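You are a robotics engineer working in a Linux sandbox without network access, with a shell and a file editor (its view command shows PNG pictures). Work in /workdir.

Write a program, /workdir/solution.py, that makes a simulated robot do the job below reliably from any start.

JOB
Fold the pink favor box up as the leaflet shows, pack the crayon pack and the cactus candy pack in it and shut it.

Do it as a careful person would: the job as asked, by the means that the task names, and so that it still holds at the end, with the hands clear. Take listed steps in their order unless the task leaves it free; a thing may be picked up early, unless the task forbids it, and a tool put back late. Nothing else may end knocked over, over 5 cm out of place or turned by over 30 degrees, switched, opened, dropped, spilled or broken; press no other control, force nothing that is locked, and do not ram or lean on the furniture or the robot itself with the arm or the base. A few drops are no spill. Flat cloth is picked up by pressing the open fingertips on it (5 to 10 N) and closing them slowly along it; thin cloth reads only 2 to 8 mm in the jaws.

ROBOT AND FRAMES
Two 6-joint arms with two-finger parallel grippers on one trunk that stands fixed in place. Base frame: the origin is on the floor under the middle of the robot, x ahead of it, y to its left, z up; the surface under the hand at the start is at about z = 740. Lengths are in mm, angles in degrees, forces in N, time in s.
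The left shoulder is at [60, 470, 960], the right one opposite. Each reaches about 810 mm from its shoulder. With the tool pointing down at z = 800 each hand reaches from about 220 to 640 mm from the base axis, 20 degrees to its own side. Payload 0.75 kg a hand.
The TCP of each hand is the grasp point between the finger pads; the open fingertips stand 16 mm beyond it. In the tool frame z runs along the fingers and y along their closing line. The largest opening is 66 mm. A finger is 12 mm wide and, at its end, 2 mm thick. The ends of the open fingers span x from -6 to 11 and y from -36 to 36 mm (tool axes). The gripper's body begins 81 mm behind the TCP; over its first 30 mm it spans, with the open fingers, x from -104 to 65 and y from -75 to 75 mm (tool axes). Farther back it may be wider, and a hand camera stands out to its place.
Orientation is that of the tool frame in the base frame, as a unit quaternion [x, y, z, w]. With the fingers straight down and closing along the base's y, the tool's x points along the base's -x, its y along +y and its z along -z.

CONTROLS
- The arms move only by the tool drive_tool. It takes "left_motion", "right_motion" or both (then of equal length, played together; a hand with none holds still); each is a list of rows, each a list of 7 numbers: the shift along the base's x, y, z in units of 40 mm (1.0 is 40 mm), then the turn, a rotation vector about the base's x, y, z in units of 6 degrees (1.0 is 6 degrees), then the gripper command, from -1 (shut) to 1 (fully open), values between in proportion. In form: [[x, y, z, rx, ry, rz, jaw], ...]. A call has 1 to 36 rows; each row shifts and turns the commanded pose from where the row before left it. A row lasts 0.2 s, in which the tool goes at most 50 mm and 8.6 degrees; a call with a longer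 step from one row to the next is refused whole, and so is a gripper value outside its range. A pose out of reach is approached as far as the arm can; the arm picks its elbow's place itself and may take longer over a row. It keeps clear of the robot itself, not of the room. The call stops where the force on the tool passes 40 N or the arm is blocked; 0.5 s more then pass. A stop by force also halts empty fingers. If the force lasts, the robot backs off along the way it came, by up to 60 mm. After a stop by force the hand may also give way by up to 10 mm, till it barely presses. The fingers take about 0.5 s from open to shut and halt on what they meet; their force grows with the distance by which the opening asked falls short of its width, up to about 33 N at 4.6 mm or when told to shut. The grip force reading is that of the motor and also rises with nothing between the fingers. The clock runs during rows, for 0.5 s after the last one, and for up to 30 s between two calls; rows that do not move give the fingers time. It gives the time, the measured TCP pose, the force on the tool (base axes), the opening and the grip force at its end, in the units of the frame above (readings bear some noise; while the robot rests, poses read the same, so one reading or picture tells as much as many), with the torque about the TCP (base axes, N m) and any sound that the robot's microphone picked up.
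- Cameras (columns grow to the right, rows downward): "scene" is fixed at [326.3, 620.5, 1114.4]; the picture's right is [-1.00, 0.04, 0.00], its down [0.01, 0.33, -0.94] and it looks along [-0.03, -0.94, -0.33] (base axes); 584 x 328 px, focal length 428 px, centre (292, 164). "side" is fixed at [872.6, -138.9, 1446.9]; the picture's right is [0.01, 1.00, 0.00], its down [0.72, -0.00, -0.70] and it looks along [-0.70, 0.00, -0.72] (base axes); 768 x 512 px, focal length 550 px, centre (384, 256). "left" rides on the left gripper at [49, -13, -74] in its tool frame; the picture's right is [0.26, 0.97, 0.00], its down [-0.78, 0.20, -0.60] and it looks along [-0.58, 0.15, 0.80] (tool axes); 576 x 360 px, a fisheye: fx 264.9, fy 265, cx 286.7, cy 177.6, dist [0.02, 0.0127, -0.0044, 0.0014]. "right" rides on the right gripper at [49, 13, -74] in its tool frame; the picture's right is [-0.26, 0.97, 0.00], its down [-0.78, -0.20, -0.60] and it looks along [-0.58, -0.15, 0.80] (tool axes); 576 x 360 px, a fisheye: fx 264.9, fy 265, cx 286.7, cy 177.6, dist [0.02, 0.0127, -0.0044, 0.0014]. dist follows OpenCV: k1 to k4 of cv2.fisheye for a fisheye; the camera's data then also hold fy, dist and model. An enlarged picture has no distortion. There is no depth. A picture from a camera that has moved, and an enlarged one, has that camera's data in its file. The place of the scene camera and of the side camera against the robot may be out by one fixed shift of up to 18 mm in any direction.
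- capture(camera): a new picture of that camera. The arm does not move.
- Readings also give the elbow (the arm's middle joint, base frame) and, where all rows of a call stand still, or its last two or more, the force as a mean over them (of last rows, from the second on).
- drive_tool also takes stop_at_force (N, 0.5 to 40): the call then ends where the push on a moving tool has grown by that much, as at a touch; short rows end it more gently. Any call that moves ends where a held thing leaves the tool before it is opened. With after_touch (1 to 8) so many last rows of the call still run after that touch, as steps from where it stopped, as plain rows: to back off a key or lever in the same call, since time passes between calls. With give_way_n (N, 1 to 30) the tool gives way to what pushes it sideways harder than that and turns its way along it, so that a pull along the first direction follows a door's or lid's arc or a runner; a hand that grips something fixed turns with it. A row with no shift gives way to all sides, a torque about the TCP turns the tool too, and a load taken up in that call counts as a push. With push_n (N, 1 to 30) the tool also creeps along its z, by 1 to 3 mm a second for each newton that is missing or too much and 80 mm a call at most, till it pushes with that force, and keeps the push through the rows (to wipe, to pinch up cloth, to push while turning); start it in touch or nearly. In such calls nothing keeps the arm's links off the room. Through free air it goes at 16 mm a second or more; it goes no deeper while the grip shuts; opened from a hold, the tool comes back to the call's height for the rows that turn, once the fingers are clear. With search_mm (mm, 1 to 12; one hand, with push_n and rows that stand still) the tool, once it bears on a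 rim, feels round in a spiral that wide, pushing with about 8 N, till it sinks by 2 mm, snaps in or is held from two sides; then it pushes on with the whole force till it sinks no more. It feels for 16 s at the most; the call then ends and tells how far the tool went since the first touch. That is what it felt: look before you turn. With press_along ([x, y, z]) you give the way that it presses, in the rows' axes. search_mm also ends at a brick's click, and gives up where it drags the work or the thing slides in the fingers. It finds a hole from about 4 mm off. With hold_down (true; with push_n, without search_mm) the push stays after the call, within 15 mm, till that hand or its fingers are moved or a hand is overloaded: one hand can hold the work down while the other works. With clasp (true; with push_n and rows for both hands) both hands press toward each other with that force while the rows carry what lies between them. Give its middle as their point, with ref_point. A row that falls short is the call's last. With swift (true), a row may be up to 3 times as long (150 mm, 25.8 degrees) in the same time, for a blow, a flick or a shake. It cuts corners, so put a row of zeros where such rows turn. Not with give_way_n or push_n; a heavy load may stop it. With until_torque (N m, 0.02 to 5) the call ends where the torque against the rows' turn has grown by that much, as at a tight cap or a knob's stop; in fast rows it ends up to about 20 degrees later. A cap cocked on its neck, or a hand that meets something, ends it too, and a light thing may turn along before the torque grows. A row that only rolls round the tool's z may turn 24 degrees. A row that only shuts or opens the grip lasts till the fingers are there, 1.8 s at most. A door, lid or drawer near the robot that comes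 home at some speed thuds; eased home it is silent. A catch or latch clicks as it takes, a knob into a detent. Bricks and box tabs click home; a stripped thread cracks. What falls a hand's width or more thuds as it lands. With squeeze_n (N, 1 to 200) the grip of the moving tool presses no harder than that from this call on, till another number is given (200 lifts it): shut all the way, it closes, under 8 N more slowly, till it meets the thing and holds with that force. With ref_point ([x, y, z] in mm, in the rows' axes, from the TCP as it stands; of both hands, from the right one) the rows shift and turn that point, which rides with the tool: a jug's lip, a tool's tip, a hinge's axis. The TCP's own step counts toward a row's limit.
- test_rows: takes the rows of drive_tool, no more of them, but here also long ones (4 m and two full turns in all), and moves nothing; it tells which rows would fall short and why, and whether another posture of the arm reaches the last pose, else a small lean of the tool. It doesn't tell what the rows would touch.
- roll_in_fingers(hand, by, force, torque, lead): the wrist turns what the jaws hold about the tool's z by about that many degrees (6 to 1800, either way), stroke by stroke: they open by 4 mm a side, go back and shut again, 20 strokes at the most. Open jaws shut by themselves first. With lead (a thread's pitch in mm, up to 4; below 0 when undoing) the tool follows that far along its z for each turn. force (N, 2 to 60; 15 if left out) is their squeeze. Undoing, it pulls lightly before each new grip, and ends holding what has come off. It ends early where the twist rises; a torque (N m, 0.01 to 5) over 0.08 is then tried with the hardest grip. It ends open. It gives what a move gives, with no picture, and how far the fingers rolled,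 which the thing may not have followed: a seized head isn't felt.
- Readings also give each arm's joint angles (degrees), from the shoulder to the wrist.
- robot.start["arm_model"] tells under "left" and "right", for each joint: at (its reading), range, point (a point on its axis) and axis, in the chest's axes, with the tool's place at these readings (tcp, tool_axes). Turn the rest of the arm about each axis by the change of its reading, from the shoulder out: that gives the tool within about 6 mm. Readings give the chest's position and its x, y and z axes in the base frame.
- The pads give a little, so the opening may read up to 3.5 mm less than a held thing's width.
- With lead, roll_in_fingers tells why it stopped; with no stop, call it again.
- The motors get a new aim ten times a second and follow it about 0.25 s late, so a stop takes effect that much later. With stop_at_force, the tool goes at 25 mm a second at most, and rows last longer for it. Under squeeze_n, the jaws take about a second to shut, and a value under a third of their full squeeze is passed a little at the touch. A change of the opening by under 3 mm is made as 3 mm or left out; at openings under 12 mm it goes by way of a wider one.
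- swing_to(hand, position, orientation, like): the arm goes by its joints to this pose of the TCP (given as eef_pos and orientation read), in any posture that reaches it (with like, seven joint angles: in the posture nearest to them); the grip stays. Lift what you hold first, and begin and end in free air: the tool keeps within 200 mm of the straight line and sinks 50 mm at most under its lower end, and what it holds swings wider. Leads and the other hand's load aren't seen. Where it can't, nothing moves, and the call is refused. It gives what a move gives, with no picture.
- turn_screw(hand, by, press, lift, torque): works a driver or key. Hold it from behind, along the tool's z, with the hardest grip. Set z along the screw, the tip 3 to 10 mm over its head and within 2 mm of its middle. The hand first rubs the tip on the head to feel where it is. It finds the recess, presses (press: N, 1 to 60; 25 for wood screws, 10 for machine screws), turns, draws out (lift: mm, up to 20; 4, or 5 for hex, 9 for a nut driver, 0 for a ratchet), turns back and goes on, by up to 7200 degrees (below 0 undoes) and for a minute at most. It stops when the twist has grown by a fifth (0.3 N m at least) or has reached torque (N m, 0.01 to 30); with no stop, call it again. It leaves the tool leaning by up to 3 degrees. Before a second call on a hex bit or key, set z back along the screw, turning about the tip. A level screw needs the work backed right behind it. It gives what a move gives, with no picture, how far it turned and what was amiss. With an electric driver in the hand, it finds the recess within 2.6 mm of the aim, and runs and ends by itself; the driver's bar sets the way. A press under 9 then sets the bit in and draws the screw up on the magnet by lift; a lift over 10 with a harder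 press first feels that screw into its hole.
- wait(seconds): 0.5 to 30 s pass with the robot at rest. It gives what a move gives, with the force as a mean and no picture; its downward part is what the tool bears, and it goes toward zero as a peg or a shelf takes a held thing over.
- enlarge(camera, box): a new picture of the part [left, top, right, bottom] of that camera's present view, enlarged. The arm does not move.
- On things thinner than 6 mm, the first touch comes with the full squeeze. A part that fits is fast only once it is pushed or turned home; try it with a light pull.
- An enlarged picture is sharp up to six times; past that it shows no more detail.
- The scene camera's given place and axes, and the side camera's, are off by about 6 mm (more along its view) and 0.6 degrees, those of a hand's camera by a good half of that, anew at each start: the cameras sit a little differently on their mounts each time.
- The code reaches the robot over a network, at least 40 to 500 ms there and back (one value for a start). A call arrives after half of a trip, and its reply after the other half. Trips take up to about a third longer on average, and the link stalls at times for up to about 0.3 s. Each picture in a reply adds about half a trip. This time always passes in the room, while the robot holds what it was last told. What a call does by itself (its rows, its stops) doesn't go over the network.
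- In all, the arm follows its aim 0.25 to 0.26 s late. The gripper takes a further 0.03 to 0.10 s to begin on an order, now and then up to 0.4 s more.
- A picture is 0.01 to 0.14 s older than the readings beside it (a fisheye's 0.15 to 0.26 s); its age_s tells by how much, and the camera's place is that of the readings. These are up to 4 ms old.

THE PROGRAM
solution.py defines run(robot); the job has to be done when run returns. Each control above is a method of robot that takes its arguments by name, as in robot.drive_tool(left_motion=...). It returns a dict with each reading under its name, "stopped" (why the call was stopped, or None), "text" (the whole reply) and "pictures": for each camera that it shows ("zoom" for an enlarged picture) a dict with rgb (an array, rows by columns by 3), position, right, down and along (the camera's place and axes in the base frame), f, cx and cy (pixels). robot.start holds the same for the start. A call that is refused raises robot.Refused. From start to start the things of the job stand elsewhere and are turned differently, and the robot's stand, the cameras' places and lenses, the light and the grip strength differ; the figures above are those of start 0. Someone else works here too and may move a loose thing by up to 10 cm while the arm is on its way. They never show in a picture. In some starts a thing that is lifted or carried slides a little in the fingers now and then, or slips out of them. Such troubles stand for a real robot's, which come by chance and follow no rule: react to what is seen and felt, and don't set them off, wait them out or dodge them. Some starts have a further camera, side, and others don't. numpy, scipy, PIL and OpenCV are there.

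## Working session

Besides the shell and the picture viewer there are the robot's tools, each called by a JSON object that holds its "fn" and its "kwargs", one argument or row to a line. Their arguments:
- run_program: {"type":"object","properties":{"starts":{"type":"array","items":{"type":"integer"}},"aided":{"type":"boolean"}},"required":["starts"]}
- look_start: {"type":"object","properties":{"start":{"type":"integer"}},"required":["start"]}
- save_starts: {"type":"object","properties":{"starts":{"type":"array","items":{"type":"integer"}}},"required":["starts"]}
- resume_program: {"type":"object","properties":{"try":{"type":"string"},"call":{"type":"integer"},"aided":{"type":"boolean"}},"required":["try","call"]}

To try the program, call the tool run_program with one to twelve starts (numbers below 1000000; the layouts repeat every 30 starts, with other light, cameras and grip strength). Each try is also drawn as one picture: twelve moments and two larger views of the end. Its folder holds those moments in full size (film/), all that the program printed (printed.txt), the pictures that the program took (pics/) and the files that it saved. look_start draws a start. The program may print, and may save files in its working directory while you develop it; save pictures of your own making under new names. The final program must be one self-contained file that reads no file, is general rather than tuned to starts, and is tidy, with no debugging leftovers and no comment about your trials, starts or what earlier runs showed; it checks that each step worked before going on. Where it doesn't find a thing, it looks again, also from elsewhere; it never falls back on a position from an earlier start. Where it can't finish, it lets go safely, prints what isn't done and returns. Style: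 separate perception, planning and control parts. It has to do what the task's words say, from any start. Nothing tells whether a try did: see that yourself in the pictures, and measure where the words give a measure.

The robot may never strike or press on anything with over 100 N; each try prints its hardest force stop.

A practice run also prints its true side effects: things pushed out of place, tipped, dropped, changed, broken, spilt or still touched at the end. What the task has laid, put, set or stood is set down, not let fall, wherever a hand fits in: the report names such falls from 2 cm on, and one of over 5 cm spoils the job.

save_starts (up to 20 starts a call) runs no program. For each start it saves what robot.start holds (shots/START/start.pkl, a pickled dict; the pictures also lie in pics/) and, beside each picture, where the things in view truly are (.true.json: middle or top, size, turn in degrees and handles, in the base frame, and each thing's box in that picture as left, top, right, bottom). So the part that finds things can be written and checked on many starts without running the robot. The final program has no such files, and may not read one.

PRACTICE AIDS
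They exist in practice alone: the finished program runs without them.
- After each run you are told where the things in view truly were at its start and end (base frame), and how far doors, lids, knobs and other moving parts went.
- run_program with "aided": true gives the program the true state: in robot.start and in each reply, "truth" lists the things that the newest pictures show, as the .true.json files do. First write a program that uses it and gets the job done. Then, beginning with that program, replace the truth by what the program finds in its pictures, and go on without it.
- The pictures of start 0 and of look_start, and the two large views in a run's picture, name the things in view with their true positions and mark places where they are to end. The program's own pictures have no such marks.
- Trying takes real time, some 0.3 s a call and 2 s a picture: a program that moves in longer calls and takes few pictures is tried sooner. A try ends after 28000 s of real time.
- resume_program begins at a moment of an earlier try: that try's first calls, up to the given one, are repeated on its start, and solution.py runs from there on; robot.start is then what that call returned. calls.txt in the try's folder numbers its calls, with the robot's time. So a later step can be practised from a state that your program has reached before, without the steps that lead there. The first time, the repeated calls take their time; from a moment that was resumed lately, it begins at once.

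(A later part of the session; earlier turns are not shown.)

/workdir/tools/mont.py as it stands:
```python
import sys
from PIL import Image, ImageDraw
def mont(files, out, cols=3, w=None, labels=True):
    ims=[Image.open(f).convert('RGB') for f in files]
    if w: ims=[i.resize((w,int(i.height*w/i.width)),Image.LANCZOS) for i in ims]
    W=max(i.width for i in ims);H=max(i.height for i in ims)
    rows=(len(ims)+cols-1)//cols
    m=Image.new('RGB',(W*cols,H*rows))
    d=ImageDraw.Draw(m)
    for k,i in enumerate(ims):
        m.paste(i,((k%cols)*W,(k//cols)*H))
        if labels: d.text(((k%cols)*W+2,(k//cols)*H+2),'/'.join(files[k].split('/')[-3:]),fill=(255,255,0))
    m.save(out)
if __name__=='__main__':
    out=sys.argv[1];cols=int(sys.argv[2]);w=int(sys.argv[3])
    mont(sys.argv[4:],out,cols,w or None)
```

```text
truly, at the end (base frame, mm): pink favor box middle [374.0, 6.0, 741.0], turned -84.0 degrees; crayon pack middle [372.0, 39.0, 752.0], turned 5.0 degrees; pink favor box inside top [378.0, 7.0, 743.0], turned -84.0 degrees; pink favor box left wall top middle [366.0, 91.0, 797.0], turned to 89.8 degrees (shut 90.0, open 0.0); pink favor box right wall top middle [383.0, -78.0, 796.0], turned to 93.5 degrees (shut 90.0, open 0.0); pink favor box left outer wall middle [365.0, 94.0, 769.0], turned to 89.5 degrees (shut 90.0, open 0.0); pink favor box right outer wall middle [384.0, -82.0, 769.0], turned to 89.5 degrees (shut 90.0, open 0.0); pink favor box right front ear middle [351.0, -82.0, 768.0], turned to 89.5 degrees (shut 90.0, open 0.0); pink favor box left inner wall middle [366.0, 87.0, 770.0], turned to 89.5 degrees (shut 90.0, open 0.0); pink favor box left back ear middle [397.0, 94.0, 767.0], turned to 89.5 degrees (shut 90.0, open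 0.0); pink favor box right inner wall middle [383.0, -75.0, 769.0], turned to 85.8 degrees (shut 90.0, open 0.0); pink favor box left front ear middle [334.0, 88.0, 768.0], turned to 89.5 degrees (shut 90.0, open 0.0); pink favor box left lid wing middle [367.0, 78.0, 775.0], turned to 103.3 degrees (shut 90.0, open 0.0); pink favor box right lid wing middle [382.0, -66.0, 775.0], turned to 103.3 degrees (shut 90.0, open 0.0); pink favor box right back ear middle [414.0, -75.0, 767.0], turned to 89.5 degrees (shut 90.0, open 0.0); pink favor box lid middle [375.0, 6.0, 794.0], turned to 91.1 degrees (shut 90.0, open 0.0)
truly, parts that move: pink favor box right front ear turns from 90 (shut) to 0 (open) degrees: -0 at the start, -19.1 to 172 on the way, 89.5 at the end; pink favor box front wall turns from 90 (shut) to 0 (open) degrees: 0 at the start, 0 to 143.1 on the way, 89.2 at the end; pink favor box right outer wall turns from 90 (shut) to 0 (open) degrees: -0 at the start, -0.1 to 90.8 on the way, 89.5 at the end; pink favor box right wall top turns from 90 (shut) to 0 (open) degrees: 0 at the start, 0 to 98.5 on the way, 93.5 at the end; pink favor box right inner wall turns from 90 (shut) to 0 (open) degrees: 0 at the start, 0 to 110.2 on the way, 85.8 at the end; pink favor box left inner wall turns from 90 (shut) to 0 (open) degrees: 0 at the start, 0 to 110.5 on the way, 89.5 at the end; pink favor box right back ear turns from 90 (shut) to 0 (open) degrees: 0 at the start, 0 to 172 on the way, 89.5 at the end; pink favor box left back ear turns from 90 (shut) to 0 (open) degrees: 0 at the start, 0 to 172 on the way, 89.5 at the end

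start 3624: the program ran to its end; ended at 707 s after 426 calls; force stops 0; side effects: none; picture: runs/103_start3624/film.png
truly, at the start (base frame, mm): pink favor box middle [339.0, -63.0, 741.0], turned -66.0 degrees; crayon pack middle [383.0, 140.0, 749.0], turned 19.0 degrees; pink favor box inside top [343.0, -61.0, 743.0], turned -66.0 degrees; cactus candy pack middle [452.0, -317.0, 750.0], turned 180.0 degrees; pink favor box left back ear middle [371.0, 71.0, 741.0], turned to 0.0 degrees (shut 90.0, open 0.0); pink favor box left outer wall middle [293.0, 43.0, 741.0], turned to -0.0 degrees (shut 90.0, open 0.0); pink favor box left wall top middle [280.0, 71.0, 741.0], turned to 0.0 degrees (shut 90.0, open 0.0); pink favor box back wall middle [416.0, -29.0, 741.0], turned to -0.0 degrees (shut 90.0, open 0.0); pink favor box left inner wall middle [268.0, 99.0, 741.0], turned to 0.0 degrees (shut 90.0, open 0.0); pink favor box left lid wing middle [454.0, 93.0, 741.0], turned to 0.0 degrees (shut 90.0, open 0.0); pink favor box lid middle [492.0, 4.0, 741.0], turned to -0.0 degrees (shut 90.0, open 0.0); pink favor box left front ear middle [219.0, 4.0, 741.0], turned to -0.0 degrees (shut 90.0, open 0.0); pink favor box front wall middle [263.0, -97.0, 741.0], turned to 0.0 degrees (shut 90.0, open 0.0); pink favor box right inner wall middle [411.0, -225.0, 741.0], turned to 0.0 degrees (shut 90.0, open 0.0); pink favor box right back ear middle [459.0, -130.0, 741.0], turned to 0.0 degrees (shut 90.0, open 0.0); pink favor box tuck flap middle [564.0, 36.0, 741.0], turned to -0.0 degrees (shut 90.0, open 0.0)
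truly, at the end (base frame, mm): pink favor box middle [381.0, -13.0, 741.0], turned -86.0 degrees; crayon pack middle [381.0, 23.0, 752.0], turned 4.0 degrees; pink favor box inside top [385.0, -13.0, 743.0], turned -86.0 degrees; cactus candy pack middle [384.0, -38.0, 753.0], turned -176.0 degrees; pink favor box left wall top middle [375.0, 72.0, 796.0], turned to 92.4 degrees (shut 90.0, open 0.0); pink favor box right wall top middle [387.0, -98.0, 796.0], turned to 93.5 degrees (shut 90.0, open 0.0); pink favor box left outer wall middle [375.0, 75.0, 769.0], turned to 89.5 degrees (shut 90.0, open 0.0); pink favor box right outer wall middle [387.0, -101.0, 769.0], turned to 89.5 degrees (shut 90.0, open 0.0); pink favor box right front ear middle [355.0, -100.0, 768.0], turned to 89.5 degrees (shut 90.0, open 0.0); pink favor box left inner wall middle [375.0, 68.0, 769.0], turned to 86.8 degrees (shut 90.0, open 0.0); pink favor box right inner wall middle [386.0, -94.0, 769.0], turned to 85.7 degrees (shut 90.0, open 0.0); pink favor box left back ear middle [406.0, 74.0, 767.0], turned to 89.5 degrees (shut 90.0, open 0.0); pink favor box left front ear middle [343.0, 70.0, 768.0], turned to 89.5 degrees (shut 90.0, open 0.0); pink favor box left lid wing middle [376.0, 59.0, 775.0], turned to 103.3 degrees (shut 90.0, open 0.0); pink favor box right lid wing middle [386.0, -85.0, 775.0], turned to 103.3 degrees (shut 90.0, open 0.0); pink favor box right back ear middle [418.0, -96.0, 767.0], turned to 89.5 degrees (shut 90.0, open 0.0)
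truly, parts that move: pink favor box left back ear turns from 90 (shut) to 0 (open) degrees: 0 at the start, 0 to 172 on the way, 89.5 at the end; pink favor box left outer wall turns from 90 (shut) to 0 (open) degrees: -0 at the start, -0 to 90.5 on the way, 89.5 at the end; pink favor box left wall top turns from 90 (shut) to 0 (open) degrees: 0 at the start, 0 to 98.1 on the way, 92.4 at the end; pink favor box back wall turns from 90 (shut) to 0 (open) degrees: -0 at the start, -0 to 96.8 on the way, 91.2 at the end; pink favor box left inner wall turns from 90 (shut) to 0 (open) degrees: 0 at the start, 0 to 110.1 on the way, 86.8 at the end; pink favor box left lid wing turns from 90 (shut) to 0 (open) degrees: 0 at the start, 0 to 172 on the way, 103.3 at the end; pink favor box lid turns from 90 (shut) to 0 (open) degrees: -0 at the start, -2.7 to 91.2 on the way, 91.2 at the end; pink favor box left front ear turns from 90 (shut) to 0 (open) degrees: -0 at the start, -34.8 to 172 on the way, 89.5 at the end
```

```bash
cd /workdir; python3 tmp/mont.py 103; wc -c runs/103_*/printed.txt; ls runs/103_start3604 runs/103_start3604/pics | head -80; sed -n '/def spot/,/def short_of_stand/p' src/d_planning.py
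```

```text
  0 runs/103_start3600/printed.txt
  0 runs/103_start3601/printed.txt
  0 runs/103_start3602/printed.txt
  0 runs/103_start3603/printed.txt
420 runs/103_start3604/printed.txt
  0 runs/103_start3605/printed.txt
  0 runs/103_start3606/printed.txt
  0 runs/103_start3607/printed.txt
  0 runs/103_start3608/printed.txt
  0 runs/103_start3609/printed.txt
  0 runs/103_start3615/printed.txt
  0 runs/103_start3624/printed.txt
420 total
runs/103_start3604:
calls.txt
film
film.png
pics
printed.txt
solution.py

runs/103_start3604/pics:
000_left.json
000_left.png
000_right.json
000_right.png
000_scene.json
000_scene.png
000_side.json
000_side.png
001_left.json
001_left.png
002_right.json
002_right.png
004_left.json
004_left.png
006_right.json
006_right.png
007_zoom.json
007_zoom.png
010_left.json
010_left.png
011_right.json
011_right.png
012_zoom.json
012_zoom.png
015_left.json
015_left.png
016_right.json
016_right.png
017_zoom.json
017_zoom.png
020_left.json
020_left.png
021_right.json
021_right.png
022_zoom.json
022_zoom.png
025_left.json
025_left.png
026_right.json
026_right.png
027_zoom.json
027_zoom.png
030_left.json
030_left.png
033_left.json
033_left.png
042_right.json
042_right.png
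044_right.json
044_right.png
047_right.json
047_right.png
050_right.json
050_right.png
053_right.json
053_right.png
056_right.json
056_right.png
059_right.json
059_right.png
061_right.json
061_right.png
064_right.json
064_right.png
067_right.json
067_right.png
069_right.json
069_right.png
072_right.json
072_right.png
074_right.json
    def spot(self, name, pictures, tolerance):
        """Note where a pack is, if one of the pictures shows it whole."""
        seen = [pack for pack in (find_pack(self.tracker, p, name) for p in pictures) if pack and pack[2] < tolerance]
        if seen:
            self.packs[name] = min(seen, key=lambda pack: pack[2])[:2]
        return bool(seen)

    def search(self, name):
        """Look for a pack from several places above its side of the table."""
        hand = self.hands[PACKS[name][0]]
        for x, out, turn in ((400, 330, 180), (340, 330, 0), (420, 120, 0),
                             (380, 120, 180), (350, 480, 90), (520, 380, 90)):
            axes = attitude(hand.name, turn=turn)
            self.move(hand.to((x, hand.side * out, TABLE + 240), axes, OPEN, swing=True), free=True)
            if self.spot(name, [self.driver.picture(hand.name)], 30):
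                return
        raise Setback(f"the {name} is not to be seen")

    # ---- packs

    def pick(self, name, goal, goal_headings, pitches):
        """Grip a pack so that it can be set down at `goal`, and return the key for that."""
        hand = self.hands[PACKS[name][0]]

        def wrist_travel(keys):
            rolls = [hand.arm.joints[5]] + [arm_joints(key.hand, key.position, key.axes)[5] for key in keys]
            return np.abs(np.diff(rolls)).sum()

        def plan(middle, heading):
            options = []
            for pitch in pitches:
                lean = attitude(hand.name, 0, 0, 180, pitch)
                options += sorted(([hand.to(np.r_[middle, TABLE + 7], rot_z(heading + flip) @ lean, speed=80),
                                    hand.to(np.r_[goal, TABLE + 7], rot_z(turned) @ lean)]
                                   for flip in (0, 180) for turned in goal_headings), key=wrist_travel)
            return self.easiest(options)

        near, misses = False, 0
        for _ in range(12):
            if name not in self.packs:
                self.search(name)
            expected = self.packs.pop(name)
            grip = plan(*expected)[0]
            if self.room([grip]) < -6:
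                self.draw_out(name, expected[0])
                near = False
                continue
            aslant = misses % 4 * 10  # a view that has failed is taken from another angle
            above = grip.position + grip.axes @ ((4 + aslant, 0, -30) if near else (20 + 2 * aslant, 0, -100))
            self.move(hand.to(above, grip.axes, OPEN, swing=True), free=True, exact=near)
            seen = self.spot(name, [self.driver.picture(hand.name)], 16)
            off = np.linalg.norm(self.packs[name][0] - expected[0]) if seen else np.inf
            if near and off < 6:
                grip, goal = plan(*self.packs[name])
                self.move(grip, hand.pause(0.2), hand.to(opening=0, rows=0.01), hand.pause(1), squeeze_n=7)
                self.check_grip(name)
                return goal
            if near and not seen:
                self.packs[name] = expected
            near, misses = off < 30, misses + (not seen)
        raise Setback(f"the {name} could not be made out")

    def draw_out(self, name, middle):
        """Press on a pack that lies where it can't be gripped, and draw it toward the open table."""
        hand = self.hands[PACKS[name][0]]
        top = np.r_[middle, TABLE + PACKS[name][3]]
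        way = 70 * unit(np.r_[(420, 370 * hand.side) - middle, 0])
        axes = self.easiest([[hand.to(top - 15 * UP, attitude(hand.name, 0, back, turn))]
                             for back in (0, 15, -15, 30, -30) for turn in (0, 90, 180)])[0].axes
        self.move(hand.to(top + 60 * UP, axes, 0, swing=True), hand.to(top + 12 * UP), exact=True)
        self.driver.press([hand.name], 7, PACKS[name][3])
        self.move(hand.to(hand.arm.aim()[0] + way, speed=50))
        self.move(*hand.lift_off(70), free=True)

    def check_grip(self, name):
        hand, _, width, _ = PACKS[name]
        if not -6 < self.hands[hand].arm.width - width < 3:
            raise Setback(f"the {name} is not in the fingers")

    def make_room(self):
        """Set aside each pack that lies where the blank and the hands have to go."""
        for name, (side, length, width, _) in PACKS.items():
            hand = self.hands[side]
            if name not in self.packs:
                self.search(name)
            middle, heading = self.packs[name]
            if hand.side * middle[1] - (length * abs(sin(heading)) + width * abs(cos(heading))) / 2 > 325:
                continue
            place = self.PARKING * (1, hand.side)
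            goal = self.pick(name, place, (30 * hand.side, 210 * hand.side), (0, 15, -15, 30, -30))
            self.move(hand.by((0, 0, 15), 60), hand.to(goal.position + 15 * UP, goal.axes, swing=True), free=True)
            self.check_grip(name)
            self.move(hand.to(goal.position - UP, speed=40), hand.pause(0.2), hand.jaws(OPEN))
            self.move(hand.to(goal.position + 70 * UP), hand.aside(), squeeze_n=200)
            self.packs[name] = place, 30 * hand.side

    # ---- the flat blank

    def short_of_stand(self, x):
```

View /workdir/runs/103_start3604/film.png

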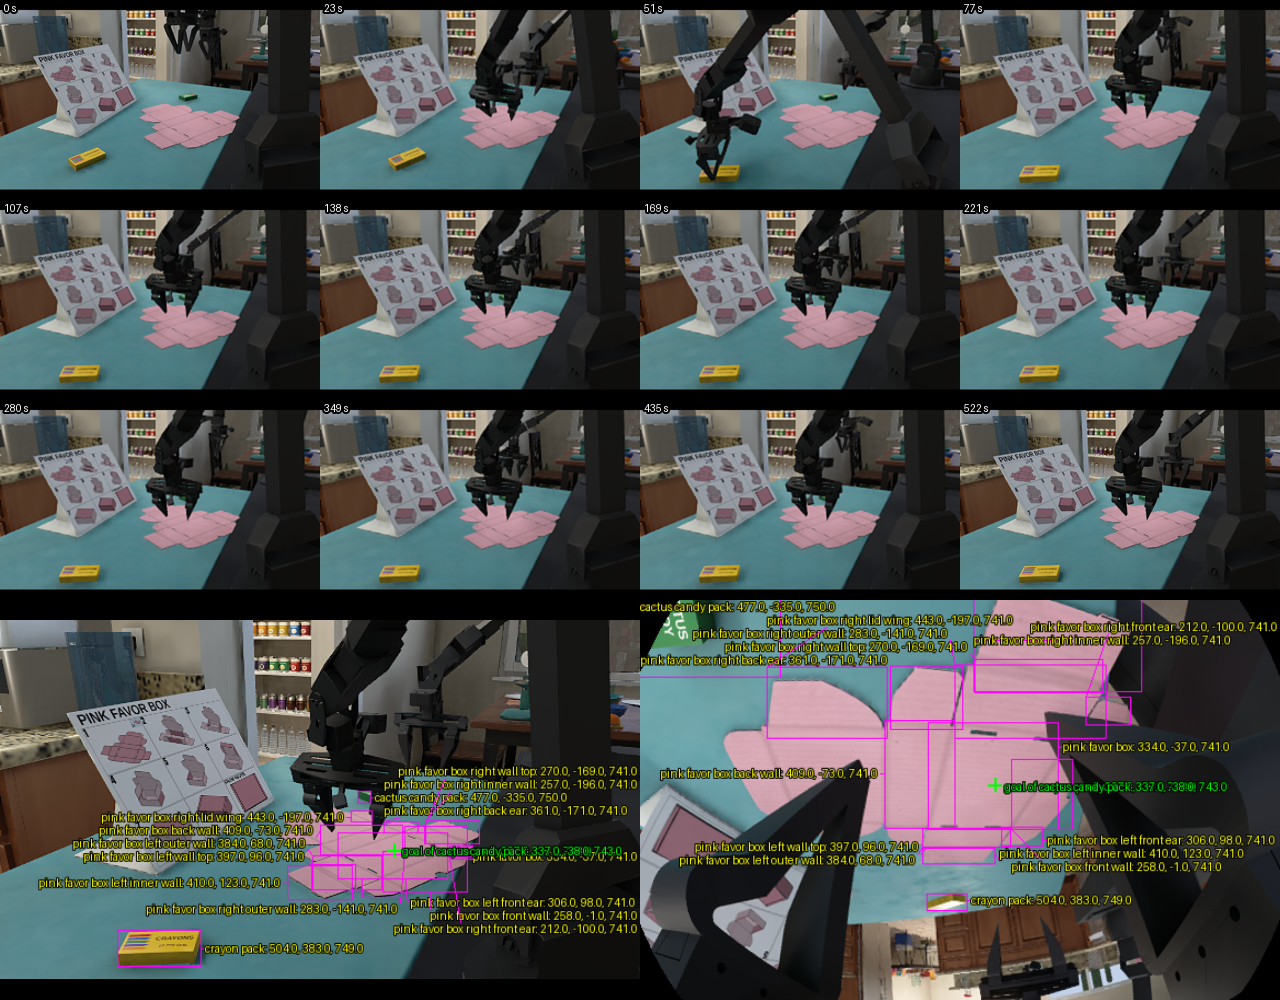

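View /workdir/tmp/end103.png

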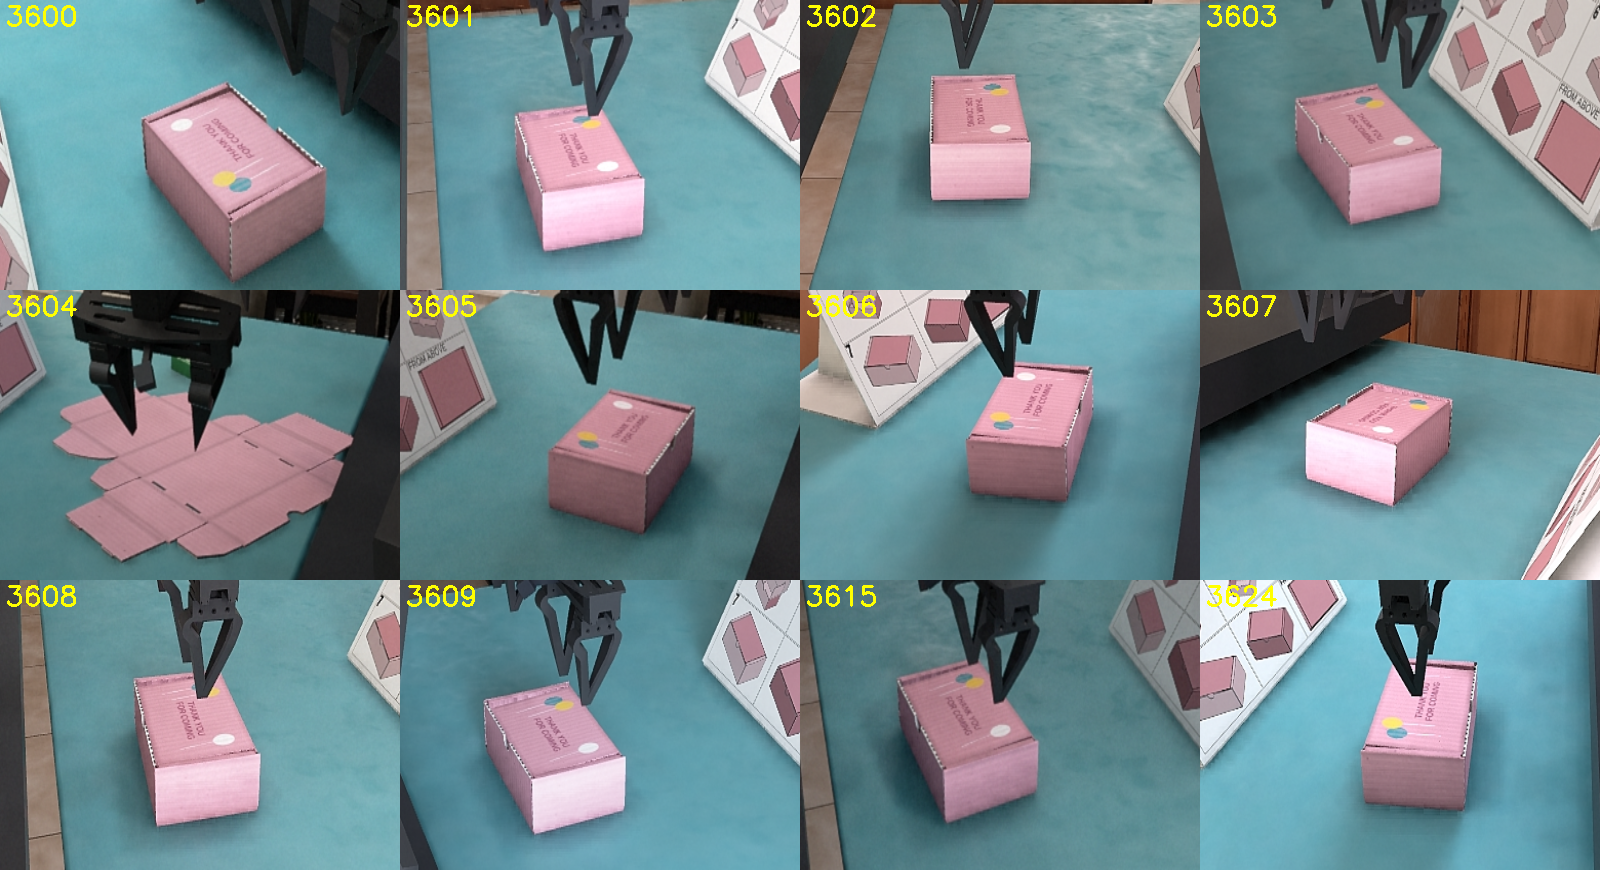

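```bash
cd /workdir && python3 - <<'E'
import cv2,glob,numpy as np
fs=sorted(glob.glob('runs/103_start3604/pics/*_right.png'))
fs=[f for f in fs if 40<=int(f.split('/')[-1][:3])<=80][:12]
ims=[]
for f in fs:
    im=cv2.imread(f);cv2.putText(im,f.split('/')[-1][:3],(5,25),0,0.8,(0,255,255),2);ims.append(cv2.resize(im,None,fx=.7,fy=.7,interpolation=cv2.INTER_AREA))
while len(ims)%4: ims.append(ims[0]*0)
cv2.imwrite('tmp/c3604.png',np.vstack([np.hstack(ims[i:i+4]) for i in range(0,len(ims),4)]))
E
cat src/b_perception.py
```

```text
# =============================================================================
# Perception
# =============================================================================

GOOD_FIT = 0.6  # share of the seen outline that the model has to explain


def grow(mask, size):
    return cv2.dilate(mask.astype(np.uint8), np.ones((size, size), np.uint8)) > 0


def shrink(mask, size):
    return cv2.erode(mask.astype(np.uint8), np.ones((size, size), np.uint8)) > 0


class Picture:
    """One picture, its colour classes and the box's outline against the table."""

    def __init__(self, camera, data, posture=None):
        self.camera, self.data, self.posture = camera, data, posture
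        self.position = np.array(data["position"], float)
        u, _, v = np.linalg.svd(np.array([data["right"], data["down"], data["along"]]).T)
        self.axes = u @ v
        self.focal = np.array([data["f"], data.get("fy", data["f"])], float)
        self.centre = np.array([data["cx"], data["cy"]]) - 0.5
        self.rgb = cv2.GaussianBlur(np.asarray(data["rgb"], np.float32), (0, 0), 0.8) + 4
        red, green, blue = self.rgb.transpose(2, 0, 1)
        warm, cool = np.log(red / green), np.log(blue / green)
        self.table = shrink((warm < -0.22) & (cool > -0.2) & (green - red > 16), 2)
        pink = (warm > 0.1) & (cool > -0.08) & (red - green > 18) & (red > 75)
        lilac = (warm > 0) & (cool > 0) & (red + blue - 2 * green > 20) & (red > 160)
        bleached = (warm > 0.04) & (cool > 0) & (red > 250)
        self.card = shrink(pink | lilac | bleached, 2)
        self.paper = shrink((np.abs(warm) < 0.1) & (np.abs(cool) < 0.15) & (green > 110), 3)
        self.packs = {"crayon pack": (warm > -0.05) & (warm < 0.4) & (cool < -0.4) & (green - blue > 45),
                      "candy pack": (warm < -0.3) & (cool < -0.22) & (green - blue > 16)}
        self.no_pack = (self.table & (cool > 0.3 * warm)) | self.card | (self.rgb.max(axis=2) < 60)
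        self.edge_rays, self.edge_normals = self._outline(red - green)
        self.spacing = max(red.shape) // 70
        grid = np.zeros(red.shape, bool)
        grid[::self.spacing, ::self.spacing] = True
        rows, columns = np.nonzero(grid & (self.table | self.card))
        self.grid_rays, self.grid_card = self.rays(np.c_[columns, rows]), self.card[rows, columns]

    def _lens(self, angle):
        return 1 + sum(k * angle ** (2 * i + 2) for i, k in enumerate(self.data["dist"]))

    def rays(self, pixels):
        """Unit rays in the camera's axes."""
        plane = (pixels - self.centre) / self.focal
        if self.data.get("model") != "fisheye":
            return unit(np.c_[plane, np.ones(len(plane))])
        angle = radius = np.linalg.norm(plane, axis=1)
        for _ in range(5):
            angle = radius / self._lens(angle)
        return np.c_[unit(plane) * np.sin(angle)[:, None], np.cos(angle)]

    def pixels(self, rays):
        if self.data.get("model") != "fisheye":
            return self.centre + self.focal * rays[:, :2] / rays[:, 2:]
        angle = np.arccos(unit(rays)[:, 2:])
        return self.centre + self.focal * unit(rays[:, :2]) * angle * self._lens(angle)

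    def _outline(self, redness):
        """Rays of the border between card and table, with normals that point to the table."""
        slope = np.dstack([cv2.Sobel(redness, -1, 1, 0), cv2.Sobel(redness, -1, 0, 1)]) / 8
        steep = np.linalg.norm(slope, axis=2)
        rows, columns = np.nonzero(grow(self.card, 9) & grow(self.table, 9) & (steep > 4))
        points, out = np.c_[columns, rows], -unit(slope[rows, columns])

        def beside(image, step):
            return map_coordinates(image.astype(np.float32), (points + step * out).T[::-1], order=1)

        before, here, after = beside(steep, -1), steep[rows, columns], beside(steep, 1)
        keep = (here >= before) & (here > after) & (beside(self.table, 3.5) > 0.5) & (beside(self.card, -4) > 0.5)
        points = (points + out * ((before - after) / (2 * (before + after - 2 * here) - 1e-9))[:, None])[keep]
        rays = self.rays(points)
        return rays, unit(self.rays(points + out[keep]) - rays)

    def pack_outlines(self, name):
        """Outlines of a pack's colour: as it is, and spread to the nearest edges to take in what glare has bleached."""
        seeds = np.where(shrink(self.packs[name], 3), 2, shrink(self.no_pack, 3)).astype(np.int32)
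        for mask in (shrink(grow(self.packs[name], 5), 5), cv2.watershed(np.uint8(self.rgb - 4), seeds) == 2):
            mask = grow(shrink(mask, 3), 3).astype(np.uint8)
            yield from cv2.findContours(mask, cv2.RETR_EXTERNAL, cv2.CHAIN_APPROX_NONE)[0]

    def fingertip_shift(self, corners):
        """Pixels by which a dark fingertip lies off its expected corners (four at the tip, four behind)."""
        pixels = self.pixels(corners)
        hull = cv2.convexHull(pixels.astype(np.float32), returnPoints=False)[:, 0]
        shifts = np.mgrid[-28:28.1:0.5, -28:28.1:0.5].reshape(2, -1).T
        bright, score = self.rgb.max(axis=2), []
        for i, j in zip(hull, np.roll(hull, -1)):
            if min(i, j) < 4:
                edge = pixels[j] - pixels[i]
                out = unit(np.array([edge[1], -edge[0]]))
                out *= np.sign(out @ (pixels[i] - pixels.mean(axis=0)))
                for point in np.linspace(pixels[i], pixels[j], int(np.linalg.norm(edge) / 4) + 2)[1:-1]:
                    inside, outside = (map_coordinates(bright, (point + shifts + step * out).T[::-1], order=1)
                                       for step in (-1.5, 1.5))
                    score.append(np.sqrt(np.maximum(outside - inside, 0)))
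        score = np.mean(score, axis=0)
        return shifts[score.argmax()] if score.max() > 5 else None


class Blank:
    """The panels as stencils for ray tests and as points along their edges."""

    MARGIN, CELLS = 120, 480

    def __init__(self):
        self.stencils, self.points, self.outward, self.hinges = {}, {}, {}, {}
        for name, (parent, _, _, outline) in PANELS.items():
            corners = np.array(outline, float)
            self.stencils[name] = cv2.fillPoly(np.zeros((self.CELLS, self.CELLS), np.uint8),
                                               [np.int32((corners + self.MARGIN) * 2)], 1) > 0
            winding = np.sign(cv2.contourArea(corners.astype(np.float32), True))
            points, outward = [], []
            for a, b in zip(corners, np.roll(corners, -1, axis=0)):
                n = int(np.linalg.norm(b - a) / 3) + 1
                points += [a + (b - a) * (i + 0.5) / n for i in range(n)]
                outward += [winding * unit(np.array([b[1] - a[1], a[0] - b[0]]))] * n
            self.points[name], self.outward[name] = np.array(points), np.array(outward)
            self.hinges[name] = self.hinges.get(parent, False) | (np.array(HINGES) == name)

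    def hits(self, frames, eye, rays):
        """Which rays meet a panel."""
        hit = np.zeros(len(rays), bool)
        for name, (origin, axes) in frames.items():
            start, along = (eye - origin) @ axes, rays @ axes
            depth = -start[2] / (along[:, 2] + 1e-9)
            place = start[:2] + along[:, :2] * depth[:, None]
            cell = np.clip((place + self.MARGIN) * 2, 0, self.CELLS - 1).astype(int)
            hit |= (depth > 0) & self.stencils[name][cell[:, 1], cell[:, 0]]
        return hit

    def silhouette(self, frames, eye):
        """Points of the outline as seen from `eye`, their outward normals and the hinges that move them."""
        points, normals, hinges = [], [], []
        for name, (origin, axes) in frames.items():
            point, out = origin + self.points[name] @ axes[:, :2].T, self.outward[name] @ axes[:, :2].T
            normal = unit(np.cross(point - eye, np.cross(axes[:, 2], out)))
            for way in (normal, -normal):
                keep = (way * out).sum(axis=1) > -0.05
                points.append((point + HALF_CARD * np.sign(way @ axes[:, 2:]) * axes[:, 2])[keep])
                normals.append(way[keep])
                hinges.append(np.tile(self.hinges[name], (keep.sum(), 1)))
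        points, normals, hinges = map(np.concatenate, (points, normals, hinges))
        free = ~(self.hits(frames, eye, points + normals - eye) | self.hits(frames, eye, points + 4 * normals - eye))
        return points[free], normals[free], hinges[free]


class Tracker:
    """A Kalman filter over the box's pose and folds and the errors of the arms and cameras."""

    POSE, FOLDS, SCENE = slice(0, 6), slice(6, 22), slice(82, 88)
    JOINTS = {"left": slice(22, 46), "right": slice(52, 76)}  # offset, sag, slack and drift of each joint
    MOUNT = {"left": slice(46, 52), "right": slice(76, 82)}
    DRIFT = np.array([0.1, 0.1, 0.1, 0.2, 0.2, 0.2])
    RESTING = np.array([0.3, 0.15, 0.15])  # spread of the floor's height and tilts on the table

    def __init__(self):
        self.blank = Blank()
        arm = [1, 1.5, 2, 3, 3, 3] + [0, 0.15, 0.4, 1, 1, 0] + [0.25] * 6 + [*self.DRIFT] + [3] * 3 + [0.4] * 3
        self.state = np.r_[330.0, np.zeros(87)]  # the first views are centred within easy reach
        self.covariance = np.diag(np.r_[20, 20, self.RESTING, 5, [0.1] * 16, arm, arm, [7] * 3, [0.6] * 3] ** 2)
        self.seen_at = {}

    # ---- what is known

    def box(self, state=None):
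        """Origin and axes of the box, with its small height and tilt."""
        x, y, z, roll, pitch, yaw = (self.state if state is None else state)[self.POSE]
        return np.array([x, y, TABLE + z]), rotation([roll, pitch, 0]) @ rot_z(yaw)

    def place(self):
        """x, y and yaw of the box."""
        return self.state[[0, 1, 5]]

    def frames(self, state):
        return panel_frames(dict(zip(HINGES, state[self.FOLDS])), *self.box(state))

    def fold(self, name):
        return self.state[self.FOLDS][HINGES.index(name)]

    def folds(self):
        return dict(zip(HINGES, self.state[self.FOLDS]))

    @staticmethod
    def _joint_terms(hand, joints, heading):
        return np.hstack([np.eye(6), np.diag(gravity_torque(hand, joints)), np.diag(heading), np.eye(6)])

    def joint_error(self, hand, joints, heading):
        """True minus read joint angles; `heading` is the way each joint last moved."""
        return self._joint_terms(hand, joints, heading) @ self.state[self.JOINTS[hand]]

    def camera(self, picture, state=None):
        """True place and axes of a picture's camera, and its twist per unit of each state."""
        state = self.state if state is None else state
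        twists, degree = np.zeros((len(state), 6)), np.radians(1)
        if picture.posture is None:
            error = state[self.SCENE]
            eye, axes = picture.position + error[:3], rotation(error[3:]) @ picture.axes
            own, frame = self.SCENE, np.eye(3)
        else:
            hand, (joints, heading) = picture.camera, picture.posture
            terms, own = self._joint_terms(hand, joints, heading), self.MOUNT[hand]
            read_tip, read_tool = arm_chain(hand, joints)[:2]
            tip, frame, joint_axes, places = arm_chain(hand, joints + terms @ state[self.JOINTS[hand]])
            eye = tip + frame @ ((picture.position - read_tip) @ read_tool + state[own][:3])
            axes = frame @ rotation(state[own][3:]) @ read_tool.T @ picture.axes
            twists[self.JOINTS[hand]] = degree * terms.T @ np.c_[joint_axes, np.cross(places, joint_axes)]
        twists[own] = np.block([[np.zeros((3, 3)), frame.T], [degree * frame.T, degree * np.cross(eye, frame.T)]])
        return eye, axes, twists

    def on_plane(self, picture, pixels, height):
        """Where the rays of these pixels meet the level `height` above the table."""
        eye, axes, _ = self.camera(picture)
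        rays = picture.rays(pixels) @ axes.T
        return (eye + rays * ((TABLE + height - eye[2]) / np.minimum(rays[:, 2:], -0.02)))[:, :2]

    # ---- what is expected

    def _reset(self, index, value, spread):
        self.covariance[index], self.covariance[:, index] = 0, 0
        self.state[index], self.covariance[index, index] = value, np.square(spread)

    def expect(self, folds, spread=12.0):
        """Forget what was known of these folds and assume the given angles."""
        for name, angle in folds.items():
            self._reset(self.FOLDS.start + HINGES.index(name), angle, spread)

    def expect_place(self, x, y, yaw):
        self._reset([0, 1, 5], [x, y, yaw], [12, 12, 5])

    def _age(self, pictures, slide):
        """Widen what may have changed since the last look."""
        self.covariance[[0, 1, 5], [0, 1, 5]] += np.square([slide, slide, slide / 3])
        if slide:
            self._reset([2, 3, 4], 0, self.RESTING * min(slide, 4))
            self.covariance[self.FOLDS, self.FOLDS] += np.diag(np.where(self.state[self.FOLDS] > 4, 1.0, 0.01))
        for picture in pictures:
            if picture.posture is not None:
                hand, joints = picture.camera, picture.posture[0]
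                kept = np.exp(-np.abs(joints - self.seen_at.get(hand, joints)).max() / 30 - 0.1)
                drift = np.arange(self.JOINTS[hand].stop - 6, self.JOINTS[hand].stop)
                self.state[drift] *= kept
                self.covariance[drift] *= kept
                self.covariance[:, drift] *= kept
                self.covariance[drift, drift] += (1 - kept ** 2) * self.DRIFT ** 2
                self.seen_at[hand] = joints

    # ---- what is seen

    def sight_fingers(self, picture):
        """Correct a hand camera's mount by where its open fingertips appear."""
        hand = picture.camera
        tip, tool = arm_chain(hand, picture.posture[0])[:2]
        found = 0
        for s in (1, -1):
            corners = np.array([(x, s * (OPEN / 2 + y), z) for z, xs, ys in
                                ((0, (-2, 8), (0, 2)), (-16, (-8.1, 12.4), (2.2, 8.4))) for x in xs for y in ys])
            corners = (tip + corners @ tool.T - picture.position) @ picture.axes
            shift = picture.fingertip_shift(corners)
            if shift is not None:
                point, axes = corners[:4].mean(axis=0, keepdims=True), tool.T @ picture.axes
                moves = np.r_[axes, np.radians(np.cross(axes, point))]
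                design = np.zeros((2, len(self.state)))
                design[:, self.MOUNT[hand]] = (picture.pixels(point - moves) - picture.pixels(point)).T
                cross = self.covariance @ design.T
                gain = cross @ np.linalg.inv(design @ cross + 0.8 ** 2 * np.eye(2))
                self.state += gain @ (shift - design @ self.state)
                self.covariance -= gain @ cross.T
                found += 1
        return found == 2

    def find_blank(self, pictures):
        """Search the whole table for the flat blank: the best place at each turn is tried till its outline fits."""
        views, state, covariance = self._views(pictures), self.state, self.covariance

        def mismatch(place):
            trial = state.copy()
            trial[[0, 1, 5]] = place
            return self._mismatch(views, trial)

        def best(xs, ys, yaw):
            return min(product(xs, ys, [yaw]), key=mismatch)

        coarse = [best(range(220, 461, 60), range(-240, 241, 60), yaw) for yaw in range(-60, 61, 15)]
        fine = [best((x - 20, x, x + 20), (y - 20, y, y + 20), yaw) for x, y, yaw in coarse]
        fits = [(GOOD_FIT, state, covariance)]
        for place in sorted(fine, key=mismatch):
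            self.state, self.covariance = state.copy(), covariance.copy()
            self._reset([0, 1, 5], place, [30, 30, 6])
            fits.append((self.update(pictures, 0)[1], self.state, self.covariance))
            if fits[-1][0] > 0.9:
                break
        share, self.state, self.covariance = max(fits, key=lambda fit: fit[0])
        return share > GOOD_FIT

    def _views(self, pictures):
        views = []
        for picture in pictures:
            eye, axes, _ = self.camera(picture)
            distance = np.clip(np.linalg.norm(eye - self.box()[0]), 150, 900)
            views.append((eye, picture.grid_rays @ axes.T, picture.grid_card,
                          (picture.spacing * distance / picture.focal[0]) ** 2))
        return views

    def _mismatch(self, views, state):
        """Area in which card is seen where the model has none, or table where it has."""
        frames = self.frames(state)
        return sum(area * np.count_nonzero(self.blank.hits(frames, eye, rays) != card)
                   for eye, rays, card, area in views)

    def _search(self, pictures):
        """Coarse search by area over the box's place and its uncertain folds."""
        views, spread = self._views(pictures), np.sqrt(np.diag(self.covariance))
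        steps = {0: 8, 1: 8, 5: 3}
        steps.update({i: 10 for i in range(self.FOLDS.start, self.FOLDS.stop) if spread[i] > 7})

        def cost(state):
            surprise = np.log1p(((state - self.state) / (spread + 3))[:self.FOLDS.stop] ** 2).sum()
            return self._mismatch(views, state) + 150 * surprise

        state, lowest = self.state.copy(), cost(self.state)
        for _ in range(6):
            before = lowest
            for index, step in steps.items():
                values = state[index] + step * np.array([-8, -4, -2, -1, 1, 2, 4, 8])
                if index >= self.FOLDS.start:
                    values = np.arange(-90 if "front ear" in HINGES[index - self.FOLDS.start] else 0, 171, step)
                for value in values:
                    trial = state.copy()
                    trial[index] = value
                    price = cost(trial)
                    if price < lowest:
                        state, lowest = trial, price
            if lowest > before - 300:
                break
        return state

    def _match(self, picture, state):
        """Distances (mm) of the seen outline from the model's, their derivatives, and each one's length."""
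        eye, axes, twists = self.camera(picture, state)
        frames = self.frames(state)
        points, normals, hinges = self.blank.silhouette(frames, eye)
        rays = picture.edge_rays @ axes.T
        ranges = np.linalg.norm(points - eye, axis=1)
        weight = 25 / np.median(ranges)
        near = cKDTree(np.c_[unit(points - eye), weight * normals]).query(
            np.c_[rays, weight * picture.edge_normals @ axes.T])[1]
        points, normals, hinges, ranges = points[near], normals[near], hinges[near], ranges[near]
        origin, degree = self.box(state)[0], np.radians(1)
        twists = -twists
        twists[:3, 3:] = np.eye(3)
        twists[3:6] = degree * np.c_[np.eye(3), np.cross(origin, np.eye(3))]
        twists[self.FOLDS] = [-degree * np.r_[frames[n][1][:, 1], np.cross(frames[n][0], frames[n][1][:, 1])]
                              for n in HINGES]
        design = np.c_[np.cross(points, normals), normals] @ twists.T
        design[:, self.FOLDS] *= hinges
        gaps = eye + rays * ranges[:, None] - points
        errors = (gaps * normals).sum(axis=1)
        apart = np.maximum(np.abs(errors), np.linalg.norm(gaps, axis=1) - 2)
        aligned = (normals * (picture.edge_normals @ axes.T)).sum(axis=1) > 0.7
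        return errors, apart, design, ranges / picture.focal[0] * aligned

    def update(self, pictures, slide=5.0):
        """Fit the model to pictures taken after the box may have slid by about `slide`.

        Returns the length of outline that fits and its share of the outline seen near the box.
        """
        pictures = [p for p in pictures if len(p.edge_rays) > 20]
        self._age(pictures, slide)
        if not pictures:
            return 0.0, 0.0
        state = self._search(pictures) if slide else self.state.copy()
        self.covariance += np.diag((state - self.state) ** 2)
        prior = np.linalg.inv(self.covariance + 1e-9 * np.eye(len(state)))
        for widest in (20, 12, 8, 5, 3, 2, 1, 0, 0):
            information, pull, fitting, seen = prior.copy(), prior @ (self.state - state), 0.0, 1e-6
            for picture in pictures:
                errors, apart, design, lengths = self._match(picture, state)
                noise = 0.5 + 0.3 * lengths
                scale = 2 * noise + np.minimum(widest, np.sqrt(((design @ self.covariance) * design).sum(axis=1)))
                weights = lengths / 20 / noise ** 2 / (1 + (apart / scale) ** 2) ** 2 / (1 + widest)
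                information += design.T @ (design * weights[:, None])
                pull += design.T @ (errors * weights)
                fitting += lengths[apart < 3 * noise].sum()
                seen += lengths[apart < 70].sum()
            state = state + np.linalg.solve(information, pull)
        if fitting / seen >= GOOD_FIT:
            self.state, self.covariance = state, np.linalg.inv(information)
        return fitting, fitting / seen

    def update_from_best(self, guesses, pictures, slide):
        """Update from that guess at the folds which fits the most outline, and return the share that fits."""
        state, covariance, seen_at, fits = self.state, self.covariance, self.seen_at, []
        for folds in guesses:
            self.state, self.covariance, self.seen_at = state.copy(), covariance.copy(), dict(seen_at)
            self.expect(folds)
            fits.append((*self.update(pictures, slide), self.state, self.covariance))
        _, share, self.state, self.covariance = max(fits, key=lambda fit: fit[0])
        return share


def find_pack(tracker, picture, name):
    """Middle, heading and misfit (mm) of a pack that lies on the table, or None."""
    _, length, width, height = PACKS[name]
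    found = []
    for contour in picture.pack_outlines(name):
        foot, top = (cv2.convexHull(tracker.on_plane(picture, contour[:, 0], z).astype(np.float32))
                     for z in (0, height))
        if len(foot) < 4 or not 1000 < cv2.contourArea(foot) < 20000:
            continue
        area, common = cv2.intersectConvexConvex(foot, top)
        if area > 1000:
            middle, (a, b), angle = cv2.minAreaRect(common)
            misfit = abs(max(a, b) - length) + abs(min(a, b) - width)
            if 150 < middle[0] < 800 and abs(middle[1]) < 650 and misfit < 45:
                found.append((np.array(middle), angle + (90 if b > a else 0), misfit))
    return min(found, key=lambda pack: pack[2], default=None)


def area_in_box(tracker, picture, name):
    """How much of a pack's colour (square mm) is seen between the box's walls."""
    origin, axes = tracker.box()
    eye, view, _ = tracker.camera(picture)
    grid = np.mgrid[-52:53:2, -78:79:2, 0:1].reshape(3, -1).T + PACKS[name][3] * UP
    pixels = picture.pixels((origin + grid @ axes.T - eye) @ view)
    return 4 * np.count_nonzero(map_coordinates(picture.packs[name].astype(np.uint8), pixels.T[::-1], order=0))


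def find_table_edge(tracker, picture):
    """How far the table is seen to reach toward the robot (x)."""
    rows, columns = np.nonzero(grow(shrink(picture.table & (picture.rgb[:, :, 1] > 70), 9), 9))
    points = tracker.on_plane(picture, np.c_[columns, rows], 0)
    return points[np.abs(points[:, 1]) < 350, 0].min(initial=np.inf)


def find_stand(tracker, picture):
    """Points on the table along the edges of the leaflet's stand."""
    count, labels, stats, _ = cv2.connectedComponentsWithStats(grow(picture.paper, 5).astype(np.uint8))
    large = np.isin(labels, [i for i in range(1, count) if stats[i, cv2.CC_STAT_AREA] > 1500])
    rows, columns = np.nonzero(large & picture.paper & grow(picture.table, 11))
    points = tracker.on_plane(picture, np.c_[columns, rows], 0)
    eye = tracker.camera(picture)[0]
    keep = (points[:, 0] > 450) & (points[:, 0] < 900) & (np.abs(points[:, 1]) < 450)
    for shift in ((0, 0), (12, 0), (-12, 0), (0, 12), (0, -12)):
        keep &= ~tracker.blank.hits(tracker.frames(tracker.state), eye,
                                    np.c_[points + shift, np.full(len(points), TABLE)] - eye)
    return points[keep]
```

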